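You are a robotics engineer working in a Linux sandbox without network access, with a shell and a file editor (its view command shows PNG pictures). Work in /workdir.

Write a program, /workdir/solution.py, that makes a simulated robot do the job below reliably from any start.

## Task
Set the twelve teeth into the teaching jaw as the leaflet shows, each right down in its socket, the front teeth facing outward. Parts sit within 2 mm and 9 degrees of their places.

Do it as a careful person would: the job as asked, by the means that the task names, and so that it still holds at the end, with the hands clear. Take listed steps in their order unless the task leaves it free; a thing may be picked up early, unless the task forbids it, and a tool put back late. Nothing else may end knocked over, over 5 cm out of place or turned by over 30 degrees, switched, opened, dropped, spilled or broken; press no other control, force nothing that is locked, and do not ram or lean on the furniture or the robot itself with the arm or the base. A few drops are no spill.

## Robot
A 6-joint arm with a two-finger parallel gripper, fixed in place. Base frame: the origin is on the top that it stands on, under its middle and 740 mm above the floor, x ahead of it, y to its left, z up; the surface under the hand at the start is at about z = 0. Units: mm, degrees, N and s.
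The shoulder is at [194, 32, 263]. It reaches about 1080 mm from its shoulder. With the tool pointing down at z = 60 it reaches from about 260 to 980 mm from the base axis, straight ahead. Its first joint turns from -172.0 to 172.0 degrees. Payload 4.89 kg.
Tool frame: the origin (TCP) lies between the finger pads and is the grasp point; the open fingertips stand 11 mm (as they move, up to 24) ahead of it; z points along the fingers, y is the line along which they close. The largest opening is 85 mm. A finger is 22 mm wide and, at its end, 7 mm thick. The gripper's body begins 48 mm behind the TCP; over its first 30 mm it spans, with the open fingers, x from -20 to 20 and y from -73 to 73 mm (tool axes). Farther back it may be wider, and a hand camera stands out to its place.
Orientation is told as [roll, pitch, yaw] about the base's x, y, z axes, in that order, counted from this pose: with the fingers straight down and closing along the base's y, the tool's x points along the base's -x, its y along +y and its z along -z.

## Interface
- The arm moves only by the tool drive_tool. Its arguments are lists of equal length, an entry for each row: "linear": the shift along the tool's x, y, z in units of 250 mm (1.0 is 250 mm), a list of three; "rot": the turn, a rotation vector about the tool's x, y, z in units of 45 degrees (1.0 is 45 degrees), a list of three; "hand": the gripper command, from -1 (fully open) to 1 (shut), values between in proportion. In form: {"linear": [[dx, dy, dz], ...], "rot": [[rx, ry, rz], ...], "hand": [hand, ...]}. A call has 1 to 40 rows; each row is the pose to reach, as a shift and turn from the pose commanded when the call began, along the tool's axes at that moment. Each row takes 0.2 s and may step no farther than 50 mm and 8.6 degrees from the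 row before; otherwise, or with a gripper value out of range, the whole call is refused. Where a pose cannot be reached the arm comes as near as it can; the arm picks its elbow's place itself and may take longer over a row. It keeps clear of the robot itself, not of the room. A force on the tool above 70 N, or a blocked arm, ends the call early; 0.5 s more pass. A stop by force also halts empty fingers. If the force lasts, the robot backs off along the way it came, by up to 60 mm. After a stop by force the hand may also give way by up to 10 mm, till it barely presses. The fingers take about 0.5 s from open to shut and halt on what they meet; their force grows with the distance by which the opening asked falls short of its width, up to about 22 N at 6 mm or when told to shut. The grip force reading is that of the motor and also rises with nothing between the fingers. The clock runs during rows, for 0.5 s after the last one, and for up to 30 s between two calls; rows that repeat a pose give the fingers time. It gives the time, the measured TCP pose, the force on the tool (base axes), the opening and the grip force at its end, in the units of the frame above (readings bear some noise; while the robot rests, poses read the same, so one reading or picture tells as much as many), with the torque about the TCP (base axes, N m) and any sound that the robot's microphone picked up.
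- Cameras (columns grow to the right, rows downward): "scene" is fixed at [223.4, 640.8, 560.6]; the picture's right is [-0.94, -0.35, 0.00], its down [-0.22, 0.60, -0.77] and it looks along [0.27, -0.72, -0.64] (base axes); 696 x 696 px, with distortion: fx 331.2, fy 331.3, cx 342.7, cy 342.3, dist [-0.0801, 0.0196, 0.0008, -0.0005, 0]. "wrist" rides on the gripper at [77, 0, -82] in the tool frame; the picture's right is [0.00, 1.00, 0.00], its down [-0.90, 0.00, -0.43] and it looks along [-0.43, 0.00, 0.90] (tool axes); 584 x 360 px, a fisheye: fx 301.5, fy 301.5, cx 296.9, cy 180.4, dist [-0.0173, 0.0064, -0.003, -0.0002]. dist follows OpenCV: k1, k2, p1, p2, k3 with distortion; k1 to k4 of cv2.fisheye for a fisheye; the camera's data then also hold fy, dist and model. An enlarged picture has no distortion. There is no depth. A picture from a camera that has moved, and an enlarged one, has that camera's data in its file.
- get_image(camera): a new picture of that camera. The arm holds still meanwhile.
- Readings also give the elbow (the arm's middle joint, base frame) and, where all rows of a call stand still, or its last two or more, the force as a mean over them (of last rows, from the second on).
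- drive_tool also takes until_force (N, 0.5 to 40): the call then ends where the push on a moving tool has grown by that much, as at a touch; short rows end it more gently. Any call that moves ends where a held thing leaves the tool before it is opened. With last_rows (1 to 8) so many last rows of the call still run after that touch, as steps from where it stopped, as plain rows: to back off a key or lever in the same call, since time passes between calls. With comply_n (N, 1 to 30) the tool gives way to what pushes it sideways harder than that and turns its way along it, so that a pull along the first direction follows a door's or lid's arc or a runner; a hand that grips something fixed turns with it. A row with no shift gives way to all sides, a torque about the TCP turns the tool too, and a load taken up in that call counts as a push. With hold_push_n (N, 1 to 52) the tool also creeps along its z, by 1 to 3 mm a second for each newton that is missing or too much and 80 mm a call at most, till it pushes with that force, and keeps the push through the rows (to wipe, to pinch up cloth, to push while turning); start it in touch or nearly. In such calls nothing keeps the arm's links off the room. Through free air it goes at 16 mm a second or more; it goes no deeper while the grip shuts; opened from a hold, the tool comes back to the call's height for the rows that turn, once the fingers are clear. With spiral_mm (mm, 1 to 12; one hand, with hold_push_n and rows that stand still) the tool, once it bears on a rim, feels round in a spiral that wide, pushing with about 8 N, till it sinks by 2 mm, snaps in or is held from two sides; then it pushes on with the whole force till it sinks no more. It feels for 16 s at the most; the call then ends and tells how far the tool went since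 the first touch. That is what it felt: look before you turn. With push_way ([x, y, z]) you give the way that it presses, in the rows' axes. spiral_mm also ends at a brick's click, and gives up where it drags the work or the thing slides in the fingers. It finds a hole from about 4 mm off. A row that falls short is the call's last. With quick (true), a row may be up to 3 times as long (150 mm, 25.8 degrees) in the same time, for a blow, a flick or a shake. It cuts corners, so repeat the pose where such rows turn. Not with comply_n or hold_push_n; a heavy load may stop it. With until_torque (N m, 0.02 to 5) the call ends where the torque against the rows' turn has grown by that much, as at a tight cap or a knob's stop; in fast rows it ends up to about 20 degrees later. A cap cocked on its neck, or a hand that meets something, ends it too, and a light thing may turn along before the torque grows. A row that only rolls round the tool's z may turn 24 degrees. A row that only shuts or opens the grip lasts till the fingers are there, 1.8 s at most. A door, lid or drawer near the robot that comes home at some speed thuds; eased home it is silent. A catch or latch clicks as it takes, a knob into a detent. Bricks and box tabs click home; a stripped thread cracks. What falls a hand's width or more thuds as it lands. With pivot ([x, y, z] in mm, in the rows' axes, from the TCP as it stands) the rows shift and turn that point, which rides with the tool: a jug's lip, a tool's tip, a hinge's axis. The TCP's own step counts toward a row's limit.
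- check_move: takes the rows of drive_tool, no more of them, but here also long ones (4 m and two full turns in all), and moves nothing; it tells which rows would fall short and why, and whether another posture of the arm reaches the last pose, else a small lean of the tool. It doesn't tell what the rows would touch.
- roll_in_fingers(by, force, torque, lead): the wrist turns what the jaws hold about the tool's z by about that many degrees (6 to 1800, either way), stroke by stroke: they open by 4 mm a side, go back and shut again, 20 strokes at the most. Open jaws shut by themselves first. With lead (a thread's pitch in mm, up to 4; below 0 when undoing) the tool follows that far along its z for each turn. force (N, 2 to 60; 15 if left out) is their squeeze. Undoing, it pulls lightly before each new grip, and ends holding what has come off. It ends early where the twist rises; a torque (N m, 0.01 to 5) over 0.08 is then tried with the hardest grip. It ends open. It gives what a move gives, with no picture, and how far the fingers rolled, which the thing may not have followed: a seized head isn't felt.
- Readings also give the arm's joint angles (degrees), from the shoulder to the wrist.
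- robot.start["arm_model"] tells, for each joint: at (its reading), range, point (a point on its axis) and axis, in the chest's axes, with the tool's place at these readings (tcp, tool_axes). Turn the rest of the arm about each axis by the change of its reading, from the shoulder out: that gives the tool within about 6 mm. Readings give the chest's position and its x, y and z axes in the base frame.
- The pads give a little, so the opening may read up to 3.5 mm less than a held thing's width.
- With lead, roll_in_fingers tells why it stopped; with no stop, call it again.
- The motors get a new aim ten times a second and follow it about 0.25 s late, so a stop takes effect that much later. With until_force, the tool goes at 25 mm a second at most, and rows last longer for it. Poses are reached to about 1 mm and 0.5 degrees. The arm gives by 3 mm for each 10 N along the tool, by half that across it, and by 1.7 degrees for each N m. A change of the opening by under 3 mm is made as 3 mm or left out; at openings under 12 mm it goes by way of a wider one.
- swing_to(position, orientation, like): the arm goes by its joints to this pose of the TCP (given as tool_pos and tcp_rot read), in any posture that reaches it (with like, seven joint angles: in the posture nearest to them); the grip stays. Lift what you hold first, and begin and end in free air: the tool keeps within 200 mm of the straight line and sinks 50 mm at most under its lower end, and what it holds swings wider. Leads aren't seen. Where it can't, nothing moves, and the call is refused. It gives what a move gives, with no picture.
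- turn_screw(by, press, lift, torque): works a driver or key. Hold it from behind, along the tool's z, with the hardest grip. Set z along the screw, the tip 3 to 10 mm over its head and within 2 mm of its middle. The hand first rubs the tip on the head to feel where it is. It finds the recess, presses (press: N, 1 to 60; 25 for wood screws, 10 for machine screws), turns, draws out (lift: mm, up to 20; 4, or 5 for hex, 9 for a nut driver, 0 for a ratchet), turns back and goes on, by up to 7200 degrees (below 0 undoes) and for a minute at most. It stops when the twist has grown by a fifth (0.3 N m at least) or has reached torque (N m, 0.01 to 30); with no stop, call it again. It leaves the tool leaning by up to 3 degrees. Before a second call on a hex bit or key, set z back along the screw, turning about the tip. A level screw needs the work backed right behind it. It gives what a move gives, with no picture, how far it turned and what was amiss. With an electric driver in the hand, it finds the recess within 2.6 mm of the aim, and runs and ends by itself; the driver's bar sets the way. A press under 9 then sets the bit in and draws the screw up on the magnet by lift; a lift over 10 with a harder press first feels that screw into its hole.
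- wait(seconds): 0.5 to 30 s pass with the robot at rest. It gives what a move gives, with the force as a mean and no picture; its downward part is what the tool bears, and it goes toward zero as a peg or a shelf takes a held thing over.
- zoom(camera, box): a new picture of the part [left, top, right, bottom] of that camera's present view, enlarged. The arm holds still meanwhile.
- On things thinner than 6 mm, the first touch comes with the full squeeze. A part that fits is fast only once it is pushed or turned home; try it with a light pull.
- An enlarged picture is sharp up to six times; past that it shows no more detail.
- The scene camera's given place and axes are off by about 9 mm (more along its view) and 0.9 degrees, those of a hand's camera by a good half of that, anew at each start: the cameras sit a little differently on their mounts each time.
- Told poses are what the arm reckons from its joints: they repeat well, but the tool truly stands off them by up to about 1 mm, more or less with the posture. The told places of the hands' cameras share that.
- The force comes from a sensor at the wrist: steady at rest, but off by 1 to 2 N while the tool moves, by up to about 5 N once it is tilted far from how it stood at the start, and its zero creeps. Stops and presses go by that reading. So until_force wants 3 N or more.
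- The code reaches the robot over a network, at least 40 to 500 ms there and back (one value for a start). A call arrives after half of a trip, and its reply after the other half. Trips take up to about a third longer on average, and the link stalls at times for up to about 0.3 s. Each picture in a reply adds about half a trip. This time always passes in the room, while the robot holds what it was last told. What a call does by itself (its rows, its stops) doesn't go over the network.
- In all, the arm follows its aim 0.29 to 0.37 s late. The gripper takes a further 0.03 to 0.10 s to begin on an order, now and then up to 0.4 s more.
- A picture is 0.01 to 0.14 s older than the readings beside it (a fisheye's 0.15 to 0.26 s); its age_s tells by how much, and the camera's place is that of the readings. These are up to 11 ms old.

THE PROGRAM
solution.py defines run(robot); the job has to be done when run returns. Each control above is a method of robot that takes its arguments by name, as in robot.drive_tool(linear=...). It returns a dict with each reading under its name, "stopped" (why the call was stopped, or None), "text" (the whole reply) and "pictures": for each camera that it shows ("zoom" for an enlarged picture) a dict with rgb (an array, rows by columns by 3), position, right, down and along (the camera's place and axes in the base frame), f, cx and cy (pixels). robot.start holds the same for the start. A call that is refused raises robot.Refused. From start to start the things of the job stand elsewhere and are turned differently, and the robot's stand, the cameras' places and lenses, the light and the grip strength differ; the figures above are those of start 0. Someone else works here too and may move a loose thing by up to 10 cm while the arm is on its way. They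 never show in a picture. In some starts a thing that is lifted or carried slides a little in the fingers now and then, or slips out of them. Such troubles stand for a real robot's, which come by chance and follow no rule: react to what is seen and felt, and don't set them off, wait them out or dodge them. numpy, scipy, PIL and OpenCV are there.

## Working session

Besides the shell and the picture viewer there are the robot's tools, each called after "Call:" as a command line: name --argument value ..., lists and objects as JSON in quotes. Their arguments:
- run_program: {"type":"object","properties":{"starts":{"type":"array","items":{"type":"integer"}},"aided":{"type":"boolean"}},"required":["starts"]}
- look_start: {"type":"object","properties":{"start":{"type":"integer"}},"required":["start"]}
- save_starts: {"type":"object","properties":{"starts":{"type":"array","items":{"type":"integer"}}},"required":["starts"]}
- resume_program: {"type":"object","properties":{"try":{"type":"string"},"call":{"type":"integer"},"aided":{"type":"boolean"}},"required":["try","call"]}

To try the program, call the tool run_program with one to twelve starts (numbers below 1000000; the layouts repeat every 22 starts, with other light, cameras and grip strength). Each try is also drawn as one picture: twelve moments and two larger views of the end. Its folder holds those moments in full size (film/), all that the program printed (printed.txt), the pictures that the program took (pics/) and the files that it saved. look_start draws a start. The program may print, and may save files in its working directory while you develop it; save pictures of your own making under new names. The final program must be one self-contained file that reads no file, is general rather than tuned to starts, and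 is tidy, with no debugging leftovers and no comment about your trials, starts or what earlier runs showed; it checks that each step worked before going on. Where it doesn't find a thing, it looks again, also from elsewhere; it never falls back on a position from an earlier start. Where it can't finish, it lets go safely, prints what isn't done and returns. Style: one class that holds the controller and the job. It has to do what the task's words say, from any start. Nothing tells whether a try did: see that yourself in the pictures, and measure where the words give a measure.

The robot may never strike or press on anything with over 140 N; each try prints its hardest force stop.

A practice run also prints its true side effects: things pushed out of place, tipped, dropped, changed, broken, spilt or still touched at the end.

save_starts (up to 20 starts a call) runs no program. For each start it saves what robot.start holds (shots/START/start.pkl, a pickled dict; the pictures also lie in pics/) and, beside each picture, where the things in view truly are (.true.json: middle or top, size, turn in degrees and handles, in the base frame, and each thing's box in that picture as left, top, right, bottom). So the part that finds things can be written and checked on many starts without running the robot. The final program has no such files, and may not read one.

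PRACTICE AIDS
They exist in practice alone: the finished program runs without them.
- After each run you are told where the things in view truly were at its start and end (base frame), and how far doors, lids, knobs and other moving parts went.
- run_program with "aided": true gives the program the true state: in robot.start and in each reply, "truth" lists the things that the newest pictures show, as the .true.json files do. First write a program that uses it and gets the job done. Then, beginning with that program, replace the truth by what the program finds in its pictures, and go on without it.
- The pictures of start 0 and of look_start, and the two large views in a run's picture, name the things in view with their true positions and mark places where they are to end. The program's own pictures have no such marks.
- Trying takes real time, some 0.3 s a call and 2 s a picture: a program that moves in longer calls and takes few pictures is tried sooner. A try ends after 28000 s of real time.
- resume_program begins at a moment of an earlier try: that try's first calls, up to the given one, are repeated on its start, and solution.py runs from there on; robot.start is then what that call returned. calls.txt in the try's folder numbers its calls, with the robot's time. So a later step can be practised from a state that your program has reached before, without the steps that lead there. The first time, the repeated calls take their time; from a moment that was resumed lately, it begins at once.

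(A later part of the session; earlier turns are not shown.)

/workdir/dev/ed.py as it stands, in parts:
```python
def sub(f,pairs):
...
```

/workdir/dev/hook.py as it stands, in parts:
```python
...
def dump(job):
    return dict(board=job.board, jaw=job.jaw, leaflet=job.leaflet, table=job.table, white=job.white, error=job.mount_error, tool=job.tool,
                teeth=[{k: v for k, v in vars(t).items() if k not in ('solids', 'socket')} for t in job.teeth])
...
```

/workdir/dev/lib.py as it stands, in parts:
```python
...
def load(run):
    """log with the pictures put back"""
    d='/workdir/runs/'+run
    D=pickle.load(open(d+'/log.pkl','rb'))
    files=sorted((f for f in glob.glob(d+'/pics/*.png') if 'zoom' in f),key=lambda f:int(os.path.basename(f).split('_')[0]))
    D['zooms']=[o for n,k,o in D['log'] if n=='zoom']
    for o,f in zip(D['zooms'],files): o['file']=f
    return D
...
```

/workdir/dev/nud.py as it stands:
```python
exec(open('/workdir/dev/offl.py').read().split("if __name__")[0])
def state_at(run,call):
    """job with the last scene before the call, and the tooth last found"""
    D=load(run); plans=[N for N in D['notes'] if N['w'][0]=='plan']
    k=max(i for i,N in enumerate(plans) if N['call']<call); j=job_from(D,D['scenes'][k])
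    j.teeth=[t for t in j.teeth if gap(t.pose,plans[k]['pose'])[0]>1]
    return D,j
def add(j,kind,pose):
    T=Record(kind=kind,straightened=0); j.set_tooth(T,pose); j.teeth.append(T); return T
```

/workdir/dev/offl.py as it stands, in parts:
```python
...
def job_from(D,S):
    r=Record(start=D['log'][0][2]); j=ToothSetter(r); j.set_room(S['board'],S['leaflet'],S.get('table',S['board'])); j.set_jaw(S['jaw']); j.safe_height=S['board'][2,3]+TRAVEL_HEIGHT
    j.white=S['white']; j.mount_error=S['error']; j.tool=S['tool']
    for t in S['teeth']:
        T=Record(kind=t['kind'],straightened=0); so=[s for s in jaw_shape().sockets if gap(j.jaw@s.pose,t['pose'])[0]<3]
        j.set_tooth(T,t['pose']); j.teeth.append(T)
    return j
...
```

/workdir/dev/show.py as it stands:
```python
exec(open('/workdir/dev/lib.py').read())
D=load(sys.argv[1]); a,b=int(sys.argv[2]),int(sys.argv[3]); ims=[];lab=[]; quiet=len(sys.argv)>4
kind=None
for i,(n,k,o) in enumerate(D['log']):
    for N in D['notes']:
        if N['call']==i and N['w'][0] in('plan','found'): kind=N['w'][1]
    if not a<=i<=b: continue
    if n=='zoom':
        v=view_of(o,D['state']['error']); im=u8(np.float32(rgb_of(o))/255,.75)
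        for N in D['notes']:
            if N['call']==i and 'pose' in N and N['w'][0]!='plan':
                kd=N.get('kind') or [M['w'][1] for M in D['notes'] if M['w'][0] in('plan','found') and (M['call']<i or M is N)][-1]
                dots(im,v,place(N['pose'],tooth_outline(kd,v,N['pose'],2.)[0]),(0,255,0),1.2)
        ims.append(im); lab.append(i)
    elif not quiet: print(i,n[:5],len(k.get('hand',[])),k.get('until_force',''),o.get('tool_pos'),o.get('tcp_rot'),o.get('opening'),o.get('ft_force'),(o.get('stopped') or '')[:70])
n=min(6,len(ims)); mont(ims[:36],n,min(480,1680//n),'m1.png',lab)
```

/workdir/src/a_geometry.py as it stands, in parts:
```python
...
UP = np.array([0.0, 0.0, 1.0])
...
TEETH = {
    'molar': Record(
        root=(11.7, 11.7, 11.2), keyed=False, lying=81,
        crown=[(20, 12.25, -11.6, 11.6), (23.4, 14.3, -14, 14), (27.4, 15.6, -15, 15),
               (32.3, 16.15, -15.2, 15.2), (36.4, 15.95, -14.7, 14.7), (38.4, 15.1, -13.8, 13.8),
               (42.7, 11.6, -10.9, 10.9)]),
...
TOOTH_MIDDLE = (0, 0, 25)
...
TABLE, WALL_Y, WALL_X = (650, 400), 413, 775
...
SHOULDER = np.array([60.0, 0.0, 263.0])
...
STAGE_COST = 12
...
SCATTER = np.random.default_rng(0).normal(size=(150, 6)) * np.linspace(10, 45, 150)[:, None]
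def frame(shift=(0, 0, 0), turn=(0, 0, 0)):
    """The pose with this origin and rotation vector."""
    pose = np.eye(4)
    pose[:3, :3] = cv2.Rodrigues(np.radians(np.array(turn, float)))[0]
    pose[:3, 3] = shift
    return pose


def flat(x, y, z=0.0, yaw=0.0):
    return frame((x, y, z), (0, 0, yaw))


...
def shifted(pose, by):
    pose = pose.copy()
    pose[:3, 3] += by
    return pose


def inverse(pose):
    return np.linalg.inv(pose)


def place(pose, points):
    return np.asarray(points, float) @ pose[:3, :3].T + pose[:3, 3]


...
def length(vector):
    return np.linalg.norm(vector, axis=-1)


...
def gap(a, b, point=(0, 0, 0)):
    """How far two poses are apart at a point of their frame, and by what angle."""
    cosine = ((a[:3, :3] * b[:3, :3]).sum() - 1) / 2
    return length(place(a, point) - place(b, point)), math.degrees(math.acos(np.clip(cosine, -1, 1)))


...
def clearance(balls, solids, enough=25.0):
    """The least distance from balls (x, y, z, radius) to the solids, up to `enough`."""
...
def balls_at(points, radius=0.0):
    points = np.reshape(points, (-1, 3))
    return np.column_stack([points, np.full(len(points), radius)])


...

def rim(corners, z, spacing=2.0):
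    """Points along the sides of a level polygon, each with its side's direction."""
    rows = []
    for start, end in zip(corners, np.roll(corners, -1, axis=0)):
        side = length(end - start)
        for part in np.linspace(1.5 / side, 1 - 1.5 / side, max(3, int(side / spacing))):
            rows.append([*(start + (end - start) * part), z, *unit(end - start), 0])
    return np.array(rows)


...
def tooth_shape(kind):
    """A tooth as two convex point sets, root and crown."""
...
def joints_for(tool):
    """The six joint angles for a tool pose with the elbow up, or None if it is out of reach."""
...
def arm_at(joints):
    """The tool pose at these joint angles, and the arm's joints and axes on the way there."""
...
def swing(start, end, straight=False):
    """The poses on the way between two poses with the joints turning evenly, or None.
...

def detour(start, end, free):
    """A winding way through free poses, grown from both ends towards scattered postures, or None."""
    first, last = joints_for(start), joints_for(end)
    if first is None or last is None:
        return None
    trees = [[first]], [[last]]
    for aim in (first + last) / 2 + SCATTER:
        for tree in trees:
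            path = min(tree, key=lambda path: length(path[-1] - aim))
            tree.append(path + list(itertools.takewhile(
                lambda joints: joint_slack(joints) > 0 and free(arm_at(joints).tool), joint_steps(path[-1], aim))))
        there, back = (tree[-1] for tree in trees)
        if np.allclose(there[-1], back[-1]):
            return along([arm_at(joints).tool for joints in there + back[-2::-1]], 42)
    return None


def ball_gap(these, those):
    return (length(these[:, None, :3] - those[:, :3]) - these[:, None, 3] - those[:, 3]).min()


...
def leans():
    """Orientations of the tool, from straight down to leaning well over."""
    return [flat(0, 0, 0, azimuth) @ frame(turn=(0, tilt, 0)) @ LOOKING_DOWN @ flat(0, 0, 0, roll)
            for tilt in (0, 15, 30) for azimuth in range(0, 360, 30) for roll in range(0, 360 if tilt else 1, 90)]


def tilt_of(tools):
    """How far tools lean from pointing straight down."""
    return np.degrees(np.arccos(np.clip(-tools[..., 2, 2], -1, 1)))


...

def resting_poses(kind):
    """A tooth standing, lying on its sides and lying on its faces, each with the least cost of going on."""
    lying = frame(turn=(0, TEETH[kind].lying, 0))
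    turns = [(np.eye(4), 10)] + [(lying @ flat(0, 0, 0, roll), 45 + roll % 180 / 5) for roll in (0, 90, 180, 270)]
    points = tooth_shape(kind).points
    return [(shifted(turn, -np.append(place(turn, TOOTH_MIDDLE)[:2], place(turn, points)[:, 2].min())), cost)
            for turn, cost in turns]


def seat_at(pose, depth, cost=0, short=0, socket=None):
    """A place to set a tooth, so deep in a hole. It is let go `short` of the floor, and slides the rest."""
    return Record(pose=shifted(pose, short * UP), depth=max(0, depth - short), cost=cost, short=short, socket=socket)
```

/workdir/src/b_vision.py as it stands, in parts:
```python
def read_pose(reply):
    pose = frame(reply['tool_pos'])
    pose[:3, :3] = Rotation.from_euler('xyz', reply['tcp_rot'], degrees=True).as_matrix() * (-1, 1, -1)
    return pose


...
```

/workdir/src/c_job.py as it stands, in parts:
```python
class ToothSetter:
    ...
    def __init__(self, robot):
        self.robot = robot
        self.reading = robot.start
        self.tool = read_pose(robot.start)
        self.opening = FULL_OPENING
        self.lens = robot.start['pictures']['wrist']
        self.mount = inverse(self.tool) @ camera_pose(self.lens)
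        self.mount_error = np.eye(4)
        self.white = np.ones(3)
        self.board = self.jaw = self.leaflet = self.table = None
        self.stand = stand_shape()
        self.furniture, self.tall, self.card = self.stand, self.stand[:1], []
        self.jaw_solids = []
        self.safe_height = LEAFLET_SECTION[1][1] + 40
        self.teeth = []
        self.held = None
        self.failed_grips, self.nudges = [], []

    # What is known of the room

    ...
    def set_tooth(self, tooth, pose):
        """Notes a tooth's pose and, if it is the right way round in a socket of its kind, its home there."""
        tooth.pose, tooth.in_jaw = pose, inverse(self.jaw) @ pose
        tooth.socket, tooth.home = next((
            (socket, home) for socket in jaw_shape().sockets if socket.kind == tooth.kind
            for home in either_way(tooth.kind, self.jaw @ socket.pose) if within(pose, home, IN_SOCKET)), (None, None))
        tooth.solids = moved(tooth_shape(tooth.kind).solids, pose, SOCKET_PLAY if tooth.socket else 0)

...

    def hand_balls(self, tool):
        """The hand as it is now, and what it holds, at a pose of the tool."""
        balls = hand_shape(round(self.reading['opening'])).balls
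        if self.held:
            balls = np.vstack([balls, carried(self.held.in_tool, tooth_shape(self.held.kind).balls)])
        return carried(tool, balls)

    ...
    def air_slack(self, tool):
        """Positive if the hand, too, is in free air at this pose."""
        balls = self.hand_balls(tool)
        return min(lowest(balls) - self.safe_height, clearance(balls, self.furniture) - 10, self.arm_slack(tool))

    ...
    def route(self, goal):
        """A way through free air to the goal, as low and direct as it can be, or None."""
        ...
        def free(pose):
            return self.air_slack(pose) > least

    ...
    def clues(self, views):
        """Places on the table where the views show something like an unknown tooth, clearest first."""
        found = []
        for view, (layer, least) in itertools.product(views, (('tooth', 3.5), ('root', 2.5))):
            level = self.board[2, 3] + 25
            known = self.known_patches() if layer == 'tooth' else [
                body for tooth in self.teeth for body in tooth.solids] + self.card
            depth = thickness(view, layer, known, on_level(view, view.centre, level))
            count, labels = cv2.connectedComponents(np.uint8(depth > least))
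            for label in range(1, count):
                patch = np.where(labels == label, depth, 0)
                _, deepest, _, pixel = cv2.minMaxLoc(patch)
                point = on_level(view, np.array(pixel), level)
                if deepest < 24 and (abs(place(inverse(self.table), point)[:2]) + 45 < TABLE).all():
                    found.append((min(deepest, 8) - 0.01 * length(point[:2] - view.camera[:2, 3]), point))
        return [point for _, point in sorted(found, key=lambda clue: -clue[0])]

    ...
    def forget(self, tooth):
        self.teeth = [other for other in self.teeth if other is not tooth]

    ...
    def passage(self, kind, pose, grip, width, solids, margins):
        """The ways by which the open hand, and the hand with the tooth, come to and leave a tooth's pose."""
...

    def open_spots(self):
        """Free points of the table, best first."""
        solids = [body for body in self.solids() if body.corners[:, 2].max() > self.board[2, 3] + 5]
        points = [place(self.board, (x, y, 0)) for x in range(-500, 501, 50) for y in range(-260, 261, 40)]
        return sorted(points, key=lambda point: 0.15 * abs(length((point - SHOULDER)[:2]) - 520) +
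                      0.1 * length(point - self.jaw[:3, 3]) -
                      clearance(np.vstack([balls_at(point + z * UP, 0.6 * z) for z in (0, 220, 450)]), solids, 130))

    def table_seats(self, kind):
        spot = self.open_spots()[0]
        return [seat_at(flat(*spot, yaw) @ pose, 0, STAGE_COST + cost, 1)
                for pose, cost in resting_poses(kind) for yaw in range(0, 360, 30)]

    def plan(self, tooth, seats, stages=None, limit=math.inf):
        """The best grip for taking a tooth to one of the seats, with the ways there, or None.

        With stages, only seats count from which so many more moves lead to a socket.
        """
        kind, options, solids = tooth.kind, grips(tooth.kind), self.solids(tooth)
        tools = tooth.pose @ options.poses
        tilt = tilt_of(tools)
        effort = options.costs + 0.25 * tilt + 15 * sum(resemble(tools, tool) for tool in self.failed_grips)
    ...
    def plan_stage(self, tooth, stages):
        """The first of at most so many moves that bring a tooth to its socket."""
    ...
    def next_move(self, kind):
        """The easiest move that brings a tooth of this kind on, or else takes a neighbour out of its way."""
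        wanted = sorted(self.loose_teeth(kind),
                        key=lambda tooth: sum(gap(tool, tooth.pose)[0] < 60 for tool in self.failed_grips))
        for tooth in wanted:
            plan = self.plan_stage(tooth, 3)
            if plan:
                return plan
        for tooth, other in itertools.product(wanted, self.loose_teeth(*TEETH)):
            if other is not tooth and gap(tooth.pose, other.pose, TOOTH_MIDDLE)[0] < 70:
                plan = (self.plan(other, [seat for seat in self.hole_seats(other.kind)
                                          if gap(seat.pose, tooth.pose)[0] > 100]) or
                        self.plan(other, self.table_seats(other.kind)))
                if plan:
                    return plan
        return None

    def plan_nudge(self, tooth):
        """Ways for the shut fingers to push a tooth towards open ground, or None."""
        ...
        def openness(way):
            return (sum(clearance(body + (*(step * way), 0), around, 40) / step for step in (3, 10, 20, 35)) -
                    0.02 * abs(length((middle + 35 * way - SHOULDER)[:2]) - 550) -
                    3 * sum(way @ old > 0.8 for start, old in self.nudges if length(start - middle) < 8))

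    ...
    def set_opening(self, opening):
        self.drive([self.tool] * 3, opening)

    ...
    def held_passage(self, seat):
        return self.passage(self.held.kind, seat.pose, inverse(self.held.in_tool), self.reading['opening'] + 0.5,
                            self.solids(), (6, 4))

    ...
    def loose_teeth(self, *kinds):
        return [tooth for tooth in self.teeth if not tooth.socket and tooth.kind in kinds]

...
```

```bash
cd /workdir && grep -h "PRINT" runs/034_start212/notes.txt | cut -c1-200; echo; grep "PRINT" runs/034_*/notes.txt runs/033_*/notes.txt | grep -v "left the tool" | cut -c1-200; python3 dev/show.py 034_start212 173 184 | cut -c1-220;  python3 dev/show.py 034_start212 202 216 | cut -c1-220
```

```text
181 PRINT Trouble: the fingers did not close on the molar as planned.
202 PRINT Trouble: there is no free way for the arm.
243 PRINT Trouble: the arm stopped on its way: stopped in row 11: the held thing left the tool; the commanded pose is now the measured one.
784 PRINT Not done, not right in their sockets: molar.

runs/034_start212/notes.txt:181 PRINT Trouble: the fingers did not close on the molar as planned.
runs/034_start212/notes.txt:202 PRINT Trouble: there is no free way for the arm.
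runs/034_start212/notes.txt:784 PRINT Not done, not right in their sockets: molar.
runs/034_start215/notes.txt:1055 PRINT Not done, not right in their sockets: premolar.
runs/034_start220/notes.txt:341 PRINT Trouble: there is no free way for the arm.
runs/033_start201/notes.txt:145 PRINT Trouble: the arm stopped on its way: it fell short.
runs/033_start202/notes.txt:337 PRINT Trouble: the fingers touched something on their way to a canine.
runs/033_start202/notes.txt:361 PRINT Trouble: the fingers touched something on their way to a canine.
runs/033_start202/notes.txt:388 PRINT Trouble: the fingers touched something on their way to a canine.
174 drive 20  [222.8, -276.9, 120.1] [-10.8, 6.5, -64.9] 38.4 [0.0, 0.7, 1.2] 
175 drive 9  [121.1, -283.0, 116.4] [-0.5, 9.3, -59.5] 38.4 [-0.3, 0.9, -0.3] 
176 drive 3  [121.1, -283.0, 116.4] [-0.5, 9.3, -59.5] 43.2 [-0.3, 0.3, -0.4] 
178 drive 18 4 [119.8, -283.7, 48.3] [-0.5, 9.3, -60.0] 43.2 [0.4, 1.1, 0.8] 
179 drive 3  [119.8, -283.7, 48.3] [-0.5, 9.3, -60.0] 0.0 [0.3, 1.1, 1.0] 
180 drive 3  [119.8, -283.7, 48.3] [-0.5, 9.3, -60.0] 43.7 [0.6, 0.9, 1.1] 
181 drive 10  [120.1, -283.2, 116.9] [-0.4, 9.6, -60.0] 43.7 [0.4, 0.7, 0.4] 
182 drive 1 15 [120.1, -284.1, 118.7] [-0.4, 9.6, -60.0] 43.7 [-0.6, 0.7, -0.3] 
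183 drive 20  [388.5, -289.9, 349.6] [-3.4, 20.0, 27.7] 43.7 [-0.8, 1.7, 0.4] 
184 drive 10  [486.9, -293.7, 435.1] [0.9, 25.5, 60.7] 43.7 [-0.5, 2.5, 0.6] 
203 drive 20  [448.4, -300.9, 436.3] [0.3, 25.5, 140.6] 85.2 [-0.3, 1.1, 0.2] 
205 drive 20  [473.9, -322.1, 435.8] [-2.0, 1.8, -123.4] 85.2 [0.3, 1.2, 0.5] 
206 drive 19  [495.9, -338.8, 435.8] [0.6, 25.4, -39.2] 85.2 [0.7, 1.2, -0.2] 
208 drive 15  [459.3, -332.5, 223.6] [0.3, 10.4, -59.4] 85.2 [0.2, 0.7, 0.7] 
210 drive 18  [167.3, -292.0, 294.7] [0.5, 25.8, -59.6] 85.2 [1.3, 0.3, -1.0] 
212 drive 20  [576.8, -243.0, 305.5] [0.4, 23.3, 16.8] 85.2 [-0.9, 1.4, 0.6] 
213 drive 14  [812.9, -213.1, 311.7] [0.1, 25.2, 60.5] 85.2 [-0.8, 2.1, 1.1] 
215 drive 14  [523.0, -191.8, 311.1] [0.4, 25.7, 0.5] 85.2 [-0.7, 1.4, 1.1] 
```

```bash
cd /workdir && grep -n "^17[0-9]\|^18[0-9]" runs/034_start212/notes.txt | cut -c1-200; python3 dev/show.py 034_start212 176 190 q; grep -n "" runs/034_start212/calls.txt | sed -n 176,184p | cut -c1-200
```

```text
20:173 check 0.79 (0.72 0.87) (-0.27 0.49 -0.71) (1.58 2.21 1.22)
21:173 plan molar 23.08 socket 30.40 43.40 9.28
22:177 hover molar 0.85 0.09 0.26 106.00
23:179 grip 0.00 30.40 (0.84 0.34) (0.30 1.10 1.00)
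24:181 PRINT Trouble: the fingers did not close on the molar as planned.
176:176 483.9 s drive_tool
177:177 484.1 s zoom
178:178 488.6 s drive_tool
179:179 490.2 s drive_tool
180:180 492.1 s drive_tool
181:181 494.9 s drive_tool
182:182 495.9 s drive_tool
183:183 500.8 s drive_tool
184:184 503.7 s drive_tool
```

View /workdir/m1.png

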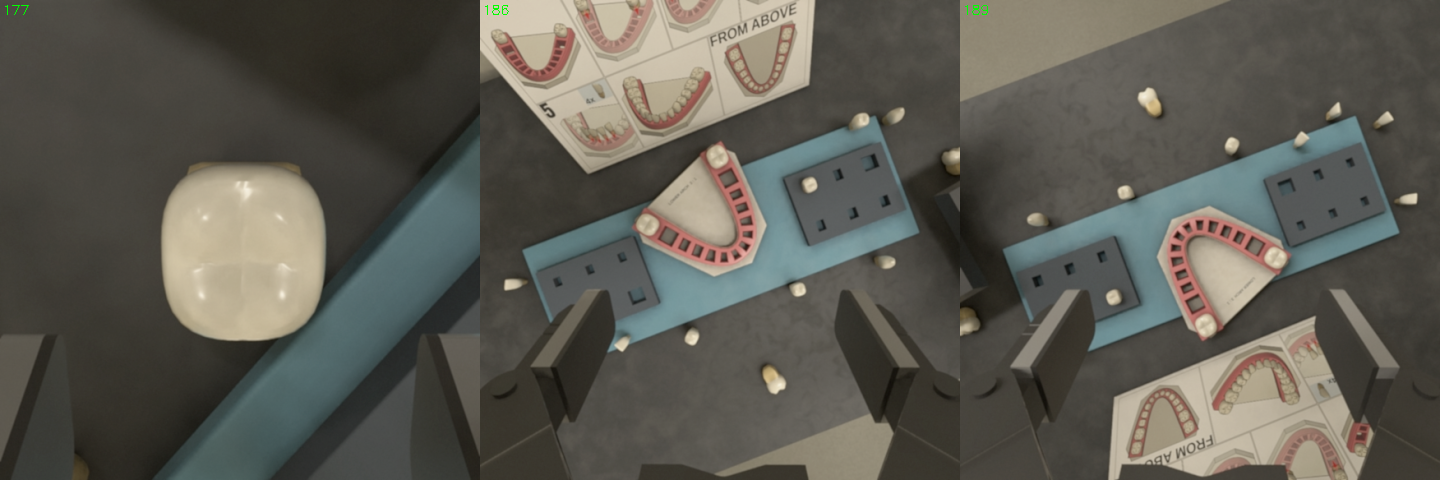

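```bash
cd /workdir && python3 - <<'EOF'
exec(open('/workdir/dev/nud.py').read())
for run,call in (('034_start212',202),('034_start220',341)):
    D=load(run); plans=[N for N in D['notes'] if N['w'][0]=='plan']
    print([ (N['call'],N['text'][:60]) for N in D['notes'] if call-12<=N['call']<=call])
    k=max(i for i,N in enumerate(plans) if N['call']<=call); j=job_from(D,D['scenes'][k])
    o=[o for n,_,o in D['log'][:call+1] if n=='drive_tool'][-1]; j.reading=o; j.tool=read_pose(o)
    p=j.next_move(plans[k]['w'][1]); g=p.take.empty[-1]
    print(p.cost, joints_for(j.tool), joints_for(g), j.air_slack(j.tool), j.air_slack(g), j.tool[:3,3], g[:3,3])
    t=time.time(); w=j.route(g); print(w and len(w), time.time()-t)
EOF
```

```text
[(191, 'jaw 0.95 398.00 (0.23 -0.24 -0.00) 0.01'), (202, 'found molar 0.71 0.17 3'), (202, 'plan molar 71.15 16 32.30 45.30 62.57'), (202, 'PRINT Trouble: there is no free way for the arm.')]
71.14858127621591 [-77.82   1.76 141.75 127.18 114.67 125.43] [  4.53  35.44 128.06 158.44 152.45 -85.3 ] 10.0 7.65185334309048 [ 151.4 -267.   133.5] [512.47 -44.93 113.09]
None 0.8800537586212158
[(333, 'jaw 0.85 216.00 (0.09 -0.02 -0.00) 0.08'), (333, 'check 0.92 (0.87 0.94) (-0.15 -0.50 0.32) (-0.15 0.05 0.59)'), (333, 'plan canine 90.71 11 21.15 29.15 60.74'), (337, 'hover canine 0.91 0.30 1.32 87.00'), (340, 'grip 21.20 21.15 (0.50 0.42) (-2.80 -2.20 1.90)'), (341, 'PRINT Trouble: there is no free way for the arm.')]
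90.71152842980857 [ 10.03  33.76 142.68 181.43 151.41 -88.02] [  9.59  34.27 143.45 184.86 150.49 -89.69] 5.362031557656962 3.2757893595979226 [438.2 -12.8 118.4] [436.59 -14.08 116.71]
5 0.0056667327880859375
```

```bash
cd /workdir && cat dev/routes.py; cat dev/h6.py; python3 dev/show.py 034_start220 338 352 | cut -c1-200
```

```text
exec(open('/workdir/dev/h6.py').read().split("\nif __name")[0])
for run in sys.argv[1:]:
    D=load(run); j=job_from(D,D['scenes'][0]); j.reading=dict(opening=30); home=j.tool; print('==',run)
    for kind in TEETH:
        for _ in range(14):
            if not j.socket_seats(kind): break
            p=j.next_move(kind)
            if p is None: print('no plan',kind); break
            j.tool=home; j.held=None; t=time.time()
            if not j.route(p.take.empty[-1]): print('no way to',kind,p.cost); why(j,p.take.empty[-1])
            j.tool=p.take.loaded[-1]; j.forget(p.tooth); j.held=Record(kind=p.tooth.kind,in_tool=inverse(p.take.empty[0])@p.tooth.pose); j.reading=dict(opening=p.width-.5)
            top=j.held_passage(p.seat).loaded[-1]
            if not j.route(top): print('no way with',kind,p.cost); why(j,j.tool); why(j,top)
            j.held=None; j.teeth.append(p.tooth); j.set_tooth(p.tooth,shifted(p.seat.pose,-p.seat.short*UP))
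exec(open('/workdir/dev/offl.py').read().split("if __name__")[0])
def why(j,q):
    J=joints_for(q); c,f,w,e=arm_balls(J); hand=carried(q,hand_outline()); b=j.hand_balls(q)
    print(q[:3,3].round(),J.round(),'j%.0f self %.0f %.0f upper %s furn %s low %.0f hand %s'%(joint_slack(J),ball_gap(np.vstack([hand,w]),c)-9,ball_gap(hand,f)-7,[round(clearance(c,[s],99)) for s in j.tall],[round(clearance(np.vstack([f,w,e]),[s],99)) for s in j.furniture],lowest(b)-j.safe_height,[round(clearance(b,[s],99)) for s in j.furniture]))
if __name__=='__main__':
    D=load(sys.argv[1]); j=job_from(D,D['scenes'][0])
    for i in range(int(sys.argv[2]),int(sys.argv[3])+1):
        n,k,o=D['log'][i]
        if n!='zoom': j.reading=o; print(i,end=' '); why(j,read_pose(o))
338 drive 20 4 [437.2, -13.1, 24.4] [-13.8, 60.7, 87.5] 27.4 [-3.0, -2.0, 2.2] 
339 drive 3 4 [437.4, -14.2, 24.5] [-13.8, 60.6, 87.0] 27.4 [-3.1, -1.9, 1.4] 
340 drive 3  [437.4, -14.2, 24.6] [-13.8, 60.7, 87.0] 21.2 [-2.8, -2.2, 1.9] 
341 drive 13  [438.2, -12.8, 118.4] [-13.8, 60.6, 87.0] 21.2 [-3.3, -1.7, 0.6] 
342 drive 1 15 [438.4, -12.8, 120.4] [-13.8, 60.6, 87.0] 21.2 [-3.4, -1.4, 0.7] 
343 drive 20  [723.9, 351.2, 387.8] [-50.2, -15.6, 83.1] 21.2 [-4.6, -0.3, 1.0] 
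344 drive 20  [804.4, 122.4, 768.6] [-61.8, -62.2, 58.6] 21.2 [-6.1, -0.7, 2.2] 
345 drive 20  [740.4, 226.0, 335.2] [-3.0, -41.4, 0.1] 21.2 [-2.8, 0.0, 0.9] 
346 drive 20  [595.6, -147.3, 158.8] [-23.5, -10.5, -20.6] 21.2 [-1.0, -1.4, -0.2] 
347 drive 20  [571.3, 116.9, 162.0] [-0.3, 0.1, -90.0] 21.2 [-0.2, -0.6, -0.2] 
348 drive 20 3 [572.1, 116.5, 62.3] [-0.3, 0.1, -90.0] 21.2 [-0.9, 0.2, 0.7] 
349 drive 9 3 [571.7, 116.0, 47.5] [0.2, -0.1, -90.0] 21.2 [-0.5, -0.9, 0.5] stopped in row 5: the force on the tool changed by as much as was aske
350 drive 3  [571.7, 116.0, 47.4] [0.2, -0.1, -90.0] 85.3 [-0.6, -0.9, 0.1] 
351 drive 8  [571.0, 115.7, 162.0] [0.2, -0.1, -90.0] 85.3 [-0.6, -0.4, -0.4] 
352 drive 20  [554.0, -152.2, 430.4] [-0.3, 25.7, -160.4] 85.3 [-2.5, 0.7, 0.6] Traceback (most recent call last):
  File "/workdir/dev/show.py", line 16, in <module>
    n=min(6,len(ims)); mont(ims[:36],n,min(480,1680//n),'m1.png',lab)
                                               ~~~~^^~
ZeroDivisionError: integer division or modulo by zero
```

```bash
cd /workdir && cat > dev/mkq.py <<'EOF'
exec(open('/workdir/dev/offl.py').read().split("if __name__")[0])
runs=[os.path.basename(d) for d in sorted(glob.glob('/workdir/runs/02[4578]_*')+glob.glob('/workdir/runs/03[34]_*'))][int(sys.argv[1])::2]
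Q=[]
for run in runs:
    D=load(run); plans=[N for N in D['notes'] if N['w'][0]=='plan']
    for k,N in enumerate(plans):
        if N['w'][2]<45: continue
        S=D['scenes'][k]; j=job_from(D,S); j.reading=dict(opening=30)
        T=min(j.teeth,key=lambda t:gap(t.pose,N['pose'])[0])
        if T.socket: continue
        p=j.plan_stage(T,3)
        if not p: continue
        Q.append(dict(run=run,k=k,start=j.tool,goal=p.take.empty[-1],held=None,opening=30,pose=T.pose))
        j.forget(T); j.held=Record(kind=T.kind,in_tool=inverse(p.take.empty[0])@T.pose); j.reading=dict(opening=p.width-.5)
        P=j.held_passage(p.seat)
        if P: Q.append(dict(run=run,k=k,start=p.take.loaded[-1],goal=P.loaded[-1],held=j.held,opening=p.width-.5,pose=T.pose))
pickle.dump(Q,open('/workdir/dev/q%s.pkl'%sys.argv[1],'wb')); print(len(Q))
EOF
export OMP_NUM_THREADS=1; (python3 dev/mkq.py 0 & python3 dev/mkq.py 1; wait) 2>&1 | tail
```

```text
Still running in the background as job /tmp/bash_jobs.1000/d98a6a172697 (pid 6340).
```

```bash
cd /workdir && cat /tmp/bash_jobs.1000/d98a6a172697/stdout; cat > dev/bench.py <<'EOF'
exec(open('/workdir/dev/offl.py').read().split("if __name__")[0])
Q=pickle.load(open('/workdir/dev/q0.pkl','rb'))+pickle.load(open('/workdir/dev/q1.pkl','rb'))
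ld=lru_cache(2)(load)
def setup(q):
    D=ld(q['run']); j=job_from(D,D['scenes'][q['k']]); j.reading=dict(opening=q['opening']); j.tool=q['start']; j.held=q['held']
    if j.held: j.forget(min(j.teeth,key=lambda t:gap(t.pose,q['pose'])[0]))
    return j
def test(i):
    global detour
    q=Q[i]; j=setup(q); used=[]; d0=detour
    def d1(*a,**k): used.append(1); return d0(*a,**k)
    detour=d1; t=time.time(); w=j.route(q['goal']); t=time.time()-t; detour=d0
    if not w: return (i,q['run'],bool(j.held),'FAIL',round(t,1)),True
    P=np.array([j.tool]+w)[:,:3,3]; e=(np.array(TABLE)-abs(place(inverse(j.table),P)[:,:2])).min(1)
    r=(i,q['run'],bool(j.held),'detour' if used else '',len(w),'z',round(P[:,2].max()),'edge',round(e[0]),round(e.min()),round(e[-1]),round(t,1))
    return r, bool(used) or (j.held is not None and (P[:,2].max()>200 or e.min()<min(e[0],e[-1],220)-30))
if __name__=='__main__':
    ids=[int(a) for a in sys.argv[1:]] or range(len(Q)); hard=[]
    for i in ids:
        r,h=test(i)
        if h or sys.argv[1:]: print(*r); hard.append(i)
    print(len(ids),*hard)
EOF
OMP_NUM_THREADS=1 python3 dev/bench.py
```

```text
130
164
8 024_start28 False detour 50 z 442 edge 196 90 122 0.2
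9 024_start28 True detour 38 z 436 edge 122 83 252 0.1
11 024_start28 True detour 32 z 155 edge 122 122 252 0.1
16 024_start28 False detour 96 z 594 edge 249 -143 154 0.4
32 025_start58 False FAIL 0.9
43 027_start47 True detour 56 z 416 edge 103 103 276 0.2
110 034_start212 False FAIL 0.9
145 034_start220 True FAIL 0.9
173 025_start44 True FAIL 0.9
230 033_start201 False detour 80 z 674 edge 302 99 99 0.5
231 033_start201 True detour 42 z 277 edge 60 39 341 0.2
242 033_start204 False detour 88 z 468 edge -5 -309 97 0.2
264 034_start215 False detour 114 z 814 edge 55 -272 80 0.5
265 034_start215 True detour 99 z 582 edge 80 -172 299 0.3
273 034_start215 True detour 73 z 417 edge 80 -238 298 0.3
294 8 9 11 16 32 43 110 145 173 230 231 242 264 265 273
```

```bash
cd /workdir && cp -r src keep/src_034 && python3 - <<'EOF'
exec(open('dev/ed.py').read())
sub('a',[(('def detour(start, end, free):','def ball_gap('),'''def detour(start, end, free):
    """A winding way through free poses, or None. It grows from both ends towards poses scattered around them."""
    trees = [[start]], [[end]]
    for scatter, (near, other) in zip(SCATTER, itertools.cycle(itertools.product((start, end), repeat=2))):
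        aim = arm_at(joints_for(near) + scatter).tool
        aim[:3, 3] = 0.75 * near[:3, 3] + 0.25 * other[:3, 3] + (scatter[0], scatter[1], 2 * abs(scatter[2]))
        if not free(aim):
            continue
        for tree in trees:
            path = min(tree, key=lambda path: length(joints_for(path[-1]) - joints_for(aim)))
            tree.append(path + list(itertools.takewhile(free, swing(path[-1], aim, True))))
        for there, back in ((trees[0][-1], trees[1][-1]), (trees[0][-1], [end]), ([start], trees[1][-1])):
            across = swing(there[-1], back[-1], True)
            if all(map(free, across[3::6] + across)):
                return there[1:] + across + back[-2::-1]
    return None


''')])
EOF
cat dev/ed.py; sed -n '/^def detour/,/^def pinches/p' src/a_geometry.py | tail -12; OMP_NUM_THREADS=1 python3 dev/bench.py 8 9 11 16 32 43 110 145 173 230 231 242 264 265 273
```

```text
def sub(f,pairs):
    f={'a':'/workdir/src/a_geometry.py','b':'/workdir/src/b_vision.py','c':'/workdir/src/c_job.py'}.get(f,f)
    s=open(f).read()
    for a,b in pairs:
        if isinstance(a,tuple):
            i=s.index(a[0]); j=s.index(a[1],i); s=s[:i]+b+s[j:]
        else:
            assert a in s,a
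            s=s.replace(a,b)
    open(f,'w').write(s)
        for there, back in ((trees[0][-1], trees[1][-1]), (trees[0][-1], [end]), ([start], trees[1][-1])):
            across = swing(there[-1], back[-1], True)
            if all(map(free, across[3::6] + across)):
                return there[1:] + across + back[-2::-1]
    return None


def ball_gap(these, those):
    return (length(these[:, None, :3] - those[:, :3]) - these[:, None, 3] - those[:, 3]).min()


def pinches(kind):
8 024_start28 False detour 66 z 172 edge 196 120 122 0.6
9 024_start28 True detour 32 z 142 edge 122 122 252 0.1
11 024_start28 True detour 34 z 142 edge 122 122 252 0.1
16 024_start28 False detour 43 z 135 edge 249 154 154 0.2
32 025_start58 False detour 65 z 148 edge 298 106 118 0.5
43 027_start47 True detour 37 z 149 edge 103 103 276 0.3
110 034_start212 False detour 68 z 172 edge 326 82 104 1.1
145 034_start220 True detour 54 z 138 edge 240 240 373 0.4
173 025_start44 True detour 56 z 141 edge 232 232 365 0.8
230 033_start201 False detour 67 z 192 edge 302 99 99 0.7
231 033_start201 True detour 30 z 137 edge 60 60 341 0.1
242 033_start204 False detour 75 z 132 edge -5 -5 97 0.6
264 034_start215 False detour 87 z 174 edge 55 46 80 1.3
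265 034_start215 True detour 63 z 143 edge 80 79 299 0.3
273 034_start215 True detour 63 z 143 edge 80 79 298 0.2
15 8 9 11 16 32 43 110 145 173 230 231 242 264 265 273
```

```bash
cd /workdir && python3 - <<'EOF'
exec(open('dev/ed.py').read())
sub('a',[('''    trees = [[start]], [[end]]
''','''    if joints_for(start) is None or joints_for(end) is None:
        return None
    trees = [[start]], [[end]]
'''),
('''def rim(corners''','''def headroom(point, solids):
    """How much room a hand has around and over a point."""
    return clearance(np.vstack([balls_at(point + z * UP, 0.6 * z) for z in (0, 220, 450)]), solids, 75)


def rim(corners''')])
sub('c',[
('''    def hand_balls(self, tool):''','''    def inland(self, point):
        """How far a point is from the table's edge."""
        return (TABLE - abs(place(inverse(self.table), point)[:2])).min()

    def hand_balls(self, tool):'''),
("(abs(place(inverse(self.table), point)[:2]) + 45 < TABLE).all()","self.inland(point) > 45"),
(('    def open_spots(self):','    def plan(self'),'''    def open_spots(self):
        """Free points of the table, best first: within easy reach, and well away from its edge."""
        solids = [body for body in self.solids() if body.corners[:, 2].max() > self.board[2, 3] + 5]
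        points = [place(self.board, (x, y, 0)) for x in range(-450, 451, 25) for y in range(-260, 261, 20)]
        return sorted(points, key=lambda point: 0.15 * abs(length((point - SHOULDER)[:2]) - 520) +
                      0.1 * length(point - self.jaw[:3, 3]) - headroom(point, solids) -
                      0.6 * min(self.inland(point), 250))

    def table_seats(self, kind, attitude=None):
        """Seats in the open, for a tooth in its resting poses or, failing those, in a given attitude."""
        spot = self.open_spots()[0]
        turns = resting_turns(kind) + ([] if attitude is None else [(attitude, 100)])
        return [seat_at(flat(*spot, yaw) @ grounded(kind, turn), 0, STAGE_COST + cost, 1)
                for turn, cost in turns for yaw in range(0, 360, 30)]

'''),
('''        for tooth, other in itertools.product(wanted, self.loose_teeth(*TEETH)):''',
'''        for tooth in wanted:
            if all(gap(tooth.pose, spot, TOOTH_MIDDLE)[0] > 40 for spot in self.laid_out):
                plan = self.plan(tooth, self.table_seats(kind, tooth.pose))
                if plan:
                    self.laid_out.append(plan.seat.pose)
                    return plan
        for tooth, other in itertools.product(wanted, self.loose_teeth(*TEETH)):'''),
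('''"""The easiest move that brings a tooth of this kind on, or else takes a neighbour out of its way."""''',
 '''"""The easiest move that brings a tooth of this kind on, or into the open, or takes a neighbour away."""'''),
("self.failed_grips, self.nudges = [], []","self.failed_grips, self.nudges, self.laid_out = [], [], []"),
('''                    0.02 * abs(length((middle + 35 * way - SHOULDER)[:2]) - 550) -
''','''                    0.02 * max(200, abs(length((middle + 35 * way - SHOULDER)[:2]) - 600)) +
                    0.02 * headroom(middle + 50 * way + 30 * UP, self.card + self.stand) -
'''),
])
sub('a',[(('def resting_poses(kind):','def seat_at('),'''def resting_turns(kind):
    """A tooth standing, lying on its sides and lying on its faces, each with the least cost of going on."""
    lying = frame(turn=(0, TEETH[kind].lying, 0))
    return [(np.eye(4), 10)] + [(lying @ flat(0, 0, 0, roll), 45 + roll % 180 / 5) for roll in (0, 90, 180, 270)]


def grounded(kind, pose):
    """A tooth's pose shifted so that it touches the ground, with its middle over the origin."""
    return shifted(pose, -np.append(place(pose, TOOTH_MIDDLE)[:2], place(pose, tooth_shape(kind).points)[:, 2].min()))


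'''),("for tilt in (0, 15, 30) for azimuth","for tilt in (0, 15, 30, 50) for azimuth")])
EOF
cat > dev/stage.py <<'EOF'
exec(open('/workdir/dev/offl.py').read().split("if __name__")[0])
runs=[os.path.basename(d) for d in sorted(glob.glob('/workdir/runs/02[4578]_*')+glob.glob('/workdir/runs/03[34]_*'))][int(sys.argv[1])::2]
for run in runs:
    D=load(run); plans=[N for N in D['notes'] if N['w'][0]=='plan']
    for k,N in enumerate(plans):
        if N['w'][3]!=0: continue
        S=D['scenes'][k]; j=job_from(D,S); j.reading=dict(opening=30)
        T=min(j.teeth,key=lambda t:gap(t.pose,N['pose'])[0]); t=time.time()
        p=j.plan_stage(T,3); s=j.open_spots()[0]
        print(run,k,T.kind,round(N['w'][2]),'->',p and (round(p.cost),p.seat.depth),place(inverse(j.board),s)[:2],round(j.inland(s)),round(length((s-SHOULDER)[:2])),'%.0fs'%(time.time()-t),flush=True)
EOF
export OMP_NUM_THREADS=1; (python3 dev/stage.py 0 & python3 dev/stage.py 1; wait) > dev/stage.out 2>&1; sort dev/stage.out
```

```text
Still running in the background as job /tmp/bash_jobs.1000/49f431198d7a (pid 6588).
```

```bash
cd /workdir && sort dev/stage.out | sed 's/_start/ /'
```

```text
024 24 8 incisor 141 -> (141, 0) [ -25. -160.] 240 518 40s
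024 27 13 incisor 147 -> (147, 0) [ 100. -180.] 220 592 67s
024 27 14 incisor 119 -> (119, 0) [ 100. -180.] 220 592 56s
024 28 0 molar 74 -> None [ -50. -140.] 260 534 30s
024 28 15 incisor 240 -> None [ -50. -140.] 260 534 2s
024 28 6 premolar 125 -> None [ -50. -140.] 260 534 4s
025 45 10 molar 106 -> (106, 0) [-125. -180.] 220 535 3s
025 51 0 molar 115 -> None [ -25. -140.] 260 526 18s
025 51 6 premolar 146 -> None [ -25. -140.] 260 526 7s
025 58 0 molar 170 -> (177, 0) [ -50. -160.] 240 516 3s
027 45 1 molar 110 -> (111, 0) [-100. -180.] 237 510 5s
027 47 1 molar 156 -> (187, 0) [ 100. -160.] 215 564 6s
027 47 6 premolar 125 -> (116, 0) [ 100. -160.] 215 564 22s
027 47 9 canine 116 -> (116, 0) [ 150. -180.] 194 613 29s
027 54 1 molar 124 -> (125, 0) [-100. -180.] 179 518 32s
027 54 8 canine 99 -> (99, 0) [-100. -180.] 179 518 10s
027 62 0 molar 72 -> (72, 0) [  50. -160.] 222 540 6s
027 62 3 premolar 85 -> (92, 0) [  50. -160.] 222 540 15s
027 62 9 canine 111 -> (111, 0) [  75. -180.] 202 561 42s
028 114 9 premolar 136 -> (136, 0) [ -75. -140.] 243 520 29s
028 123 13 incisor 177 -> (177, 0) [ -25. -140.] 242 515 28s
028 123 5 premolar 105 -> (105, 0) [ -25. -160.] 222 512 21s
028 130 7 canine 90 -> (90, 0) [ -25. -140.] 244 516 8s
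028 130 9 canine 111 -> (112, 0) [ -25. -140.] 244 516 55s
028 131 0 molar 80 -> (80, 0) [-125. -160.] 223 590 3s
028 131 1 molar 120 -> (120, 0) [-125. -160.] 223 590 4s
033 200 12 incisor 146 -> (146, 0) [ -25. -180.] 203 514 68s
033 200 13 incisor 147 -> (147, 0) [ -25. -180.] 203 514 58s
033 200 14 incisor 102 -> (102, 0) [ -25. -180.] 203 514 64s
033 200 9 incisor 162 -> (162, 0) [ -25. -180.] 203 514 30s
033 201 1 molar 160 -> (168, 0) [ 100. -160.] 216 565 14s
033 201 9 canine 124 -> (115, 0) [ 150. -180.] 196 614 31s
033 204 0 molar 74 -> None [ -50. -120.] 236 534 33s
033 204 16 incisor 179 -> None [ -50. -120.] 236 534 2s
033 210 4 premolar 142 -> (148, 0) [-150. -180.] 173 532 30s
033 210 9 canine 275 -> (275, 0) [-150. -180.] 173 532 51s
034 211 12 incisor 147 -> (147, 0) [ -25. -140.] 241 515 29s
034 211 13 incisor 100 -> (100, 0) [ -25. -140.] 241 515 40s
034 211 4 premolar 107 -> (107, 0) [ -25. -160.] 221 511 22s
034 212 0 molar 169 -> (176, 0) [ -50. -160.] 223 515 3s
034 214 13 incisor 172 -> None [-25. -40.] 310 515 5s
034 215 10 premolar 154 -> (154, 0) [ 400. -100.] 244 351 12s
034 215 16 incisor 160 -> (160, 0) [ 400. -100.] 244 351 4s
034 215 5 premolar 92 -> (104, 0) [ 400. -100.] 244 351 9s
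034 215 6 premolar 143 -> (143, 0) [ 400. -100.] 244 351 9s
034 216 0 molar 75 -> (75, 0) [  50. -160.] 224 540 5s
034 216 3 premolar 92 -> (92, 0) [  50. -160.] 224 540 14s
034 216 8 canine 111 -> (111, 0) [  50. -160.] 224 540 47s
034 217 9 incisor 96 -> (96, 0) [ 125. -180.] 202 525 6s
034 218 7 canine 99 -> (99, 0) [ -25. -140.] 242 516 8s
034 219 0 molar 80 -> (80, 0) [-125. -160.] 223 590 3s
034 219 1 molar 144 -> (144, 0) [-125. -160.] 223 590 6s
034 220 16 incisor 101 -> (101, 0) [-100. -180.] 226 582 49s
034 220 18 incisor 112 -> (112, 0) [-125. -180.] 226 607 55s
034 220 2 molar 76 -> (82, 0) [  50. -160.] 247 440 16s
034 221 1 molar 110 -> (110, 0) [-100. -180.] 239 511 5s
034 223 1 molar 165 -> (169, 0) [ 100. -160.] 216 565 11s
034 223 9 canine 124 -> (115, 0) [ 150. -180.] 195 615 30s
```

```bash
cd /workdir && python3 - <<'EOF'
exec(open('dev/ed.py').read())
sub('a',[("for z in (0, 220, 450)]), solids, 75)","for z in (0, 220, 450)]), solids, 65)")])
sub('c',[('''        return sorted(points, key=lambda point: 0.15 * abs(length((point - SHOULDER)[:2]) - 520) +
                      0.1 * length(point - self.jaw[:3, 3]) - headroom(point, solids) -
                      0.6 * min(self.inland(point), 250))''','''        return sorted(points, key=lambda point: 0.15 * abs(length((point - SHOULDER)[:2]) - 520) +
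                      0.05 * length(point - self.jaw[:3, 3]) - 4 * headroom(point, solids) -
                      0.6 * min(self.inland(point), 250))''')])
EOF
python3 - <<'EOF'
exec(open('/workdir/dev/offl.py').read().split("if __name__")[0])
runs=[os.path.basename(d) for d in sorted(glob.glob('/workdir/runs/02[4578]_*')+glob.glob('/workdir/runs/03[34]_*'))]
seen=set()
for run in runs[::-1]:
    L=int(run.split('start')[1])%22
    if L in seen: continue
    D=load(run)
    if not D['scenes']: continue
    seen.add(L); out=[]
    for k in (0,-1):
        j=job_from(D,D['scenes'][k]); s=j.open_spots()[0]
        solids = [body for body in j.solids() if body.corners[:, 2].max() > j.board[2, 3] + 5]
        out+=[place(inverse(j.board),s)[:2],round(j.inland(s)),round(length((s-SHOULDER)[:2])),round(headroom(s,solids)),'|']
    print(L,run,*out)
EOF
```

```text
3 034_start223 [ 125. -200.] 175 590 65 | [ 175. -180.] 195 640 65 |
1 034_start221 [  50. -180.] 242 362 65 | [-100. -180.] 239 511 65 |
0 034_start220 [-125. -180.] 226 607 65 | [-100. -180.] 226 582 65 |
21 034_start219 [-150. -180.] 203 611 65 | [-175. -180.] 203 636 65 |
20 034_start218 [ -25. -200.] 182 501 63 | [-175. -180.] 202 652 65 |
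19 034_start217 [ 175. -180.] 202 489 65 | [ 125. -180.] 202 525 65 |
18 034_start216 [  25. -200.] 184 510 65 | [  50. -180.] 204 537 65 |
17 034_start215 [ 400. -100.] 244 351 65 | [ 400. -100.] 244 351 65 |
16 034_start214 [-125. -220.] 135 586 65 | [-175. -180.] 178 637 65 |
15 034_start213 [-200. -220.] 163 658 65 | [-225. -180.] 203 687 65 |
14 034_start212 [   0. -180.] 203 463 65 | [ -50. -180.] 203 512 65 |
13 034_start211 [ -50. -180.] 201 533 62 | [-100. -180.] 201 582 65 |
12 033_start210 [-125. -180.] 172 552 65 | [-175. -180.] 173 513 65 |
6 033_start204 [ 225. -180.] 183 810 65 | [ 200. -180.] 182 785 65 |
4 033_start202 [-250. -180.] 203 693 65 | [ -75. -180.] 203 518 65 |
2 033_start200 [   0. -180.] 203 489 65 | [ -25. -180.] 203 514 65 |
11 028_start121 [   0. -220.] 162 488 65 | [ -25. -180.] 202 517 65 |
9 028_start119 [  50. -180.] 178 513 64 | [ 100. -180.] 181 563 65 |
10 027_start54 [-100. -180.] 179 518 65 | [-100. -180.] 179 518 65 |
8 025_start52 [ 125. -180.] 220 539 65 | [ 150. -180.] 220 563 65 |
7 025_start51 [-275. -220.] 180 756 65 | [-275. -180.] 220 761 65 |
5 024_start27 [   0. -180.] 220 492 62 | [ 100. -180.] 220 592 65 |
```

```bash
cd /workdir && sed -i 's/^for run in runs:/for run in sys.argv[2:] or runs:/' dev/stage.py && export OMP_NUM_THREADS=1; (python3 dev/stage.py 0 024_start28 033_start204 034_start214 034_start211 034_start223 & python3 dev/stage.py 1 025_start51 034_start212 034_start218 034_start219 028_start114 033_start210 034_start216; wait) 2>&1 | sort | sed 's/_start/ /'
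```

```text
024 28 0 molar 74 -> (74, 0) [ 225. -180.] 220 810 5s
024 28 15 incisor 240 -> (240, 0) [ 200. -180.] 220 785 15s
024 28 6 premolar 125 -> (125, 0) [ 175. -180.] 220 760 14s
025 51 0 molar 115 -> (115, 0) [-275. -220.] 180 756 34s
025 51 6 premolar 146 -> (154, 0) [-400.  -20.] 250 920 18s
028 114 9 premolar 136 -> (136, 0) [-250. -180.] 203 693 30s
033 204 0 molar 74 -> (74, 0) [ 225. -180.] 183 810 4s
033 204 16 incisor 179 -> (179, 0) [ 200. -180.] 182 785 22s
033 210 4 premolar 142 -> (148, 0) [-175. -180.] 173 513 28s
033 210 9 canine 275 -> (275, 0) [-175. -180.] 173 513 43s
034 211 12 incisor 147 -> (147, 0) [-100. -180.] 201 582 37s
034 211 13 incisor 100 -> (100, 0) [-100. -180.] 201 582 47s
034 211 4 premolar 107 -> (107, 0) [ -50. -180.] 201 533 15s
034 212 0 molar 169 -> (172, 0) [   0. -180.] 203 463 11s
034 214 13 incisor 172 -> (172, 0) [-175. -180.] 178 637 102s
034 216 0 molar 75 -> (75, 0) [  25. -200.] 184 510 5s
034 216 3 premolar 92 -> (92, 0) [  25. -200.] 184 510 11s
034 216 8 canine 111 -> (111, 0) [  25. -200.] 184 510 42s
034 218 7 canine 99 -> (99, 0) [ -25. -200.] 182 501 7s
034 219 0 molar 80 -> (80, 0) [-150. -180.] 203 611 3s
034 219 1 molar 144 -> (144, 0) [-150. -180.] 203 611 5s
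034 223 1 molar 165 -> (169, 0) [ 125. -200.] 175 590 16s
034 223 9 canine 124 -> (115, 0) [ 150. -180.] 195 615 29s
```

```bash
cd /workdir && python3 - <<'EOF'
exec(open('dev/ed.py').read())
sub('c',[('''                if plan:
                    self.laid_out.append(plan.seat.pose)
                    return plan''','''                if plan:
                    return plan'''),
('''        self.held = None
        self.set_opening(passage.opening)
''','''        self.held = None
        self.laid_out.append(seat.pose)
        self.set_opening(passage.opening)
''')])
EOF
cat >> dev/nud.py <<'EOF'
def play(j,T,n=12,say=True):
    for k in range(n):
        t=time.time(); p=j.next_move(T.kind)
        if p:
            if say: print('plan',round(p.cost),p.seat.depth,'%.0fs'%(time.time()-t))
            return k
        q=j.plan_nudge(T)
        if not q:
            if say: print('STUCK',place(T.pose,TOOTH_MIDDLE),'%.0fs'%(time.time()-t))
            return -1
        if say: print('nudge',q.start,q.way,round(tilt_of(q.down[0])),'%.0fs'%(time.time()-t),flush=True)
        j.nudges.append((q.start,q.way)); j.set_tooth(T,shifted(T.pose,22*q.way))
    return n
EOF
export OMP_NUM_THREADS=1
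python3 - <<'EOF' &
exec(open('/workdir/dev/nud.py').read())
D,j=state_at('034_start211',388); T=j.loose_teeth('incisor')[0]; play(j,T)
q=j.plan_nudge(T); print(inverse(j.board)[:3,:3]@q.way)
EOF
python3 - <<'EOF'
exec(open('/workdir/dev/nud.py').read())
D,j=state_at('034_start212',290); T=j.loose_teeth('molar')[0]; play(j,T)
EOF
wait
```

```text
plan 198 0 4s
[-0.23  0.97 -0.  ]
STUCK [ -40.52 -225.08   13.87] 48s
```

```bash
cd /workdir && python3 dev/show.py 034_start212 255 265 q; python3 dev/h6.py 034_start212 255 265
```

```text
256 [  10. -278.  171.] [-102.   -2.  139.  118.  121.  -80.] j17 self 138 34 upper [99, 99, 99, 99] furn [25, 99, 99, 99, 99, 99, 99, 99, 99, 99] low 55 hand [82, 99, 65, 99, 99, 99, 99, 99, 99, 99]
258 [  40. -273.  155.] [-97.  -3. 143. 127. 119.  12.] j13 self 111 61 upper [99, 99, 99, 99] furn [40, 99, 99, 99, 99, 99, 99, 99, 99, 99] low 29 hand [83, 99, 49, 99, 99, 99, 99, 99, 99, 99]
259 [  72. -268.  139.] [-92.  -3. 148. 135. 118. 110.] j8 self 83 54 upper [99, 99, 99, 99] furn [54, 99, 99, 99, 99, 99, 99, 99, 99, 99] low 34 hand [99, 99, 23, 99, 99, 99, 99, 99, 99, 99]
260 [  73. -267.  139.] [-91.  -3. 148. 135. 118. 111.] j8 self 83 53 upper [99, 99, 99, 99] furn [56, 99, 99, 99, 99, 99, 99, 99, 99, 99] low 34 hand [99, 99, 23, 99, 99, 99, 99, 99, 99, 99]
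262 [  49. -286.  144.] [-95.   1. 143. 130. 119.  15.] j13 self 114 61 upper [99, 99, 99, 99] furn [45, 99, 99, 99, 99, 99, 99, 99, 99, 99] low 18 hand [97, 99, 57, 99, 99, 99, 99, 99, 99, 99]
263 [  26. -304.  146.] [-99.   4. 138. 125. 120. -84.] j18 self 141 40 upper [99, 99, 99, 99] furn [36, 99, 99, 99, 99, 99, 99, 99, 99, 99] low 30 hand [99, 99, 52, 99, 99, 99, 99, 99, 99, 99]
264 [  11. -317.  150.] [-101.    7.  135.  122.  120. -144.] j21 self 158 54 upper [99, 99, 99, 99] furn [28, 99, 99, 99, 99, 99, 99, 99, 99, 99] low 23 hand [97, 99, 86, 99, 99, 99, 99, 99, 99, 99]
```

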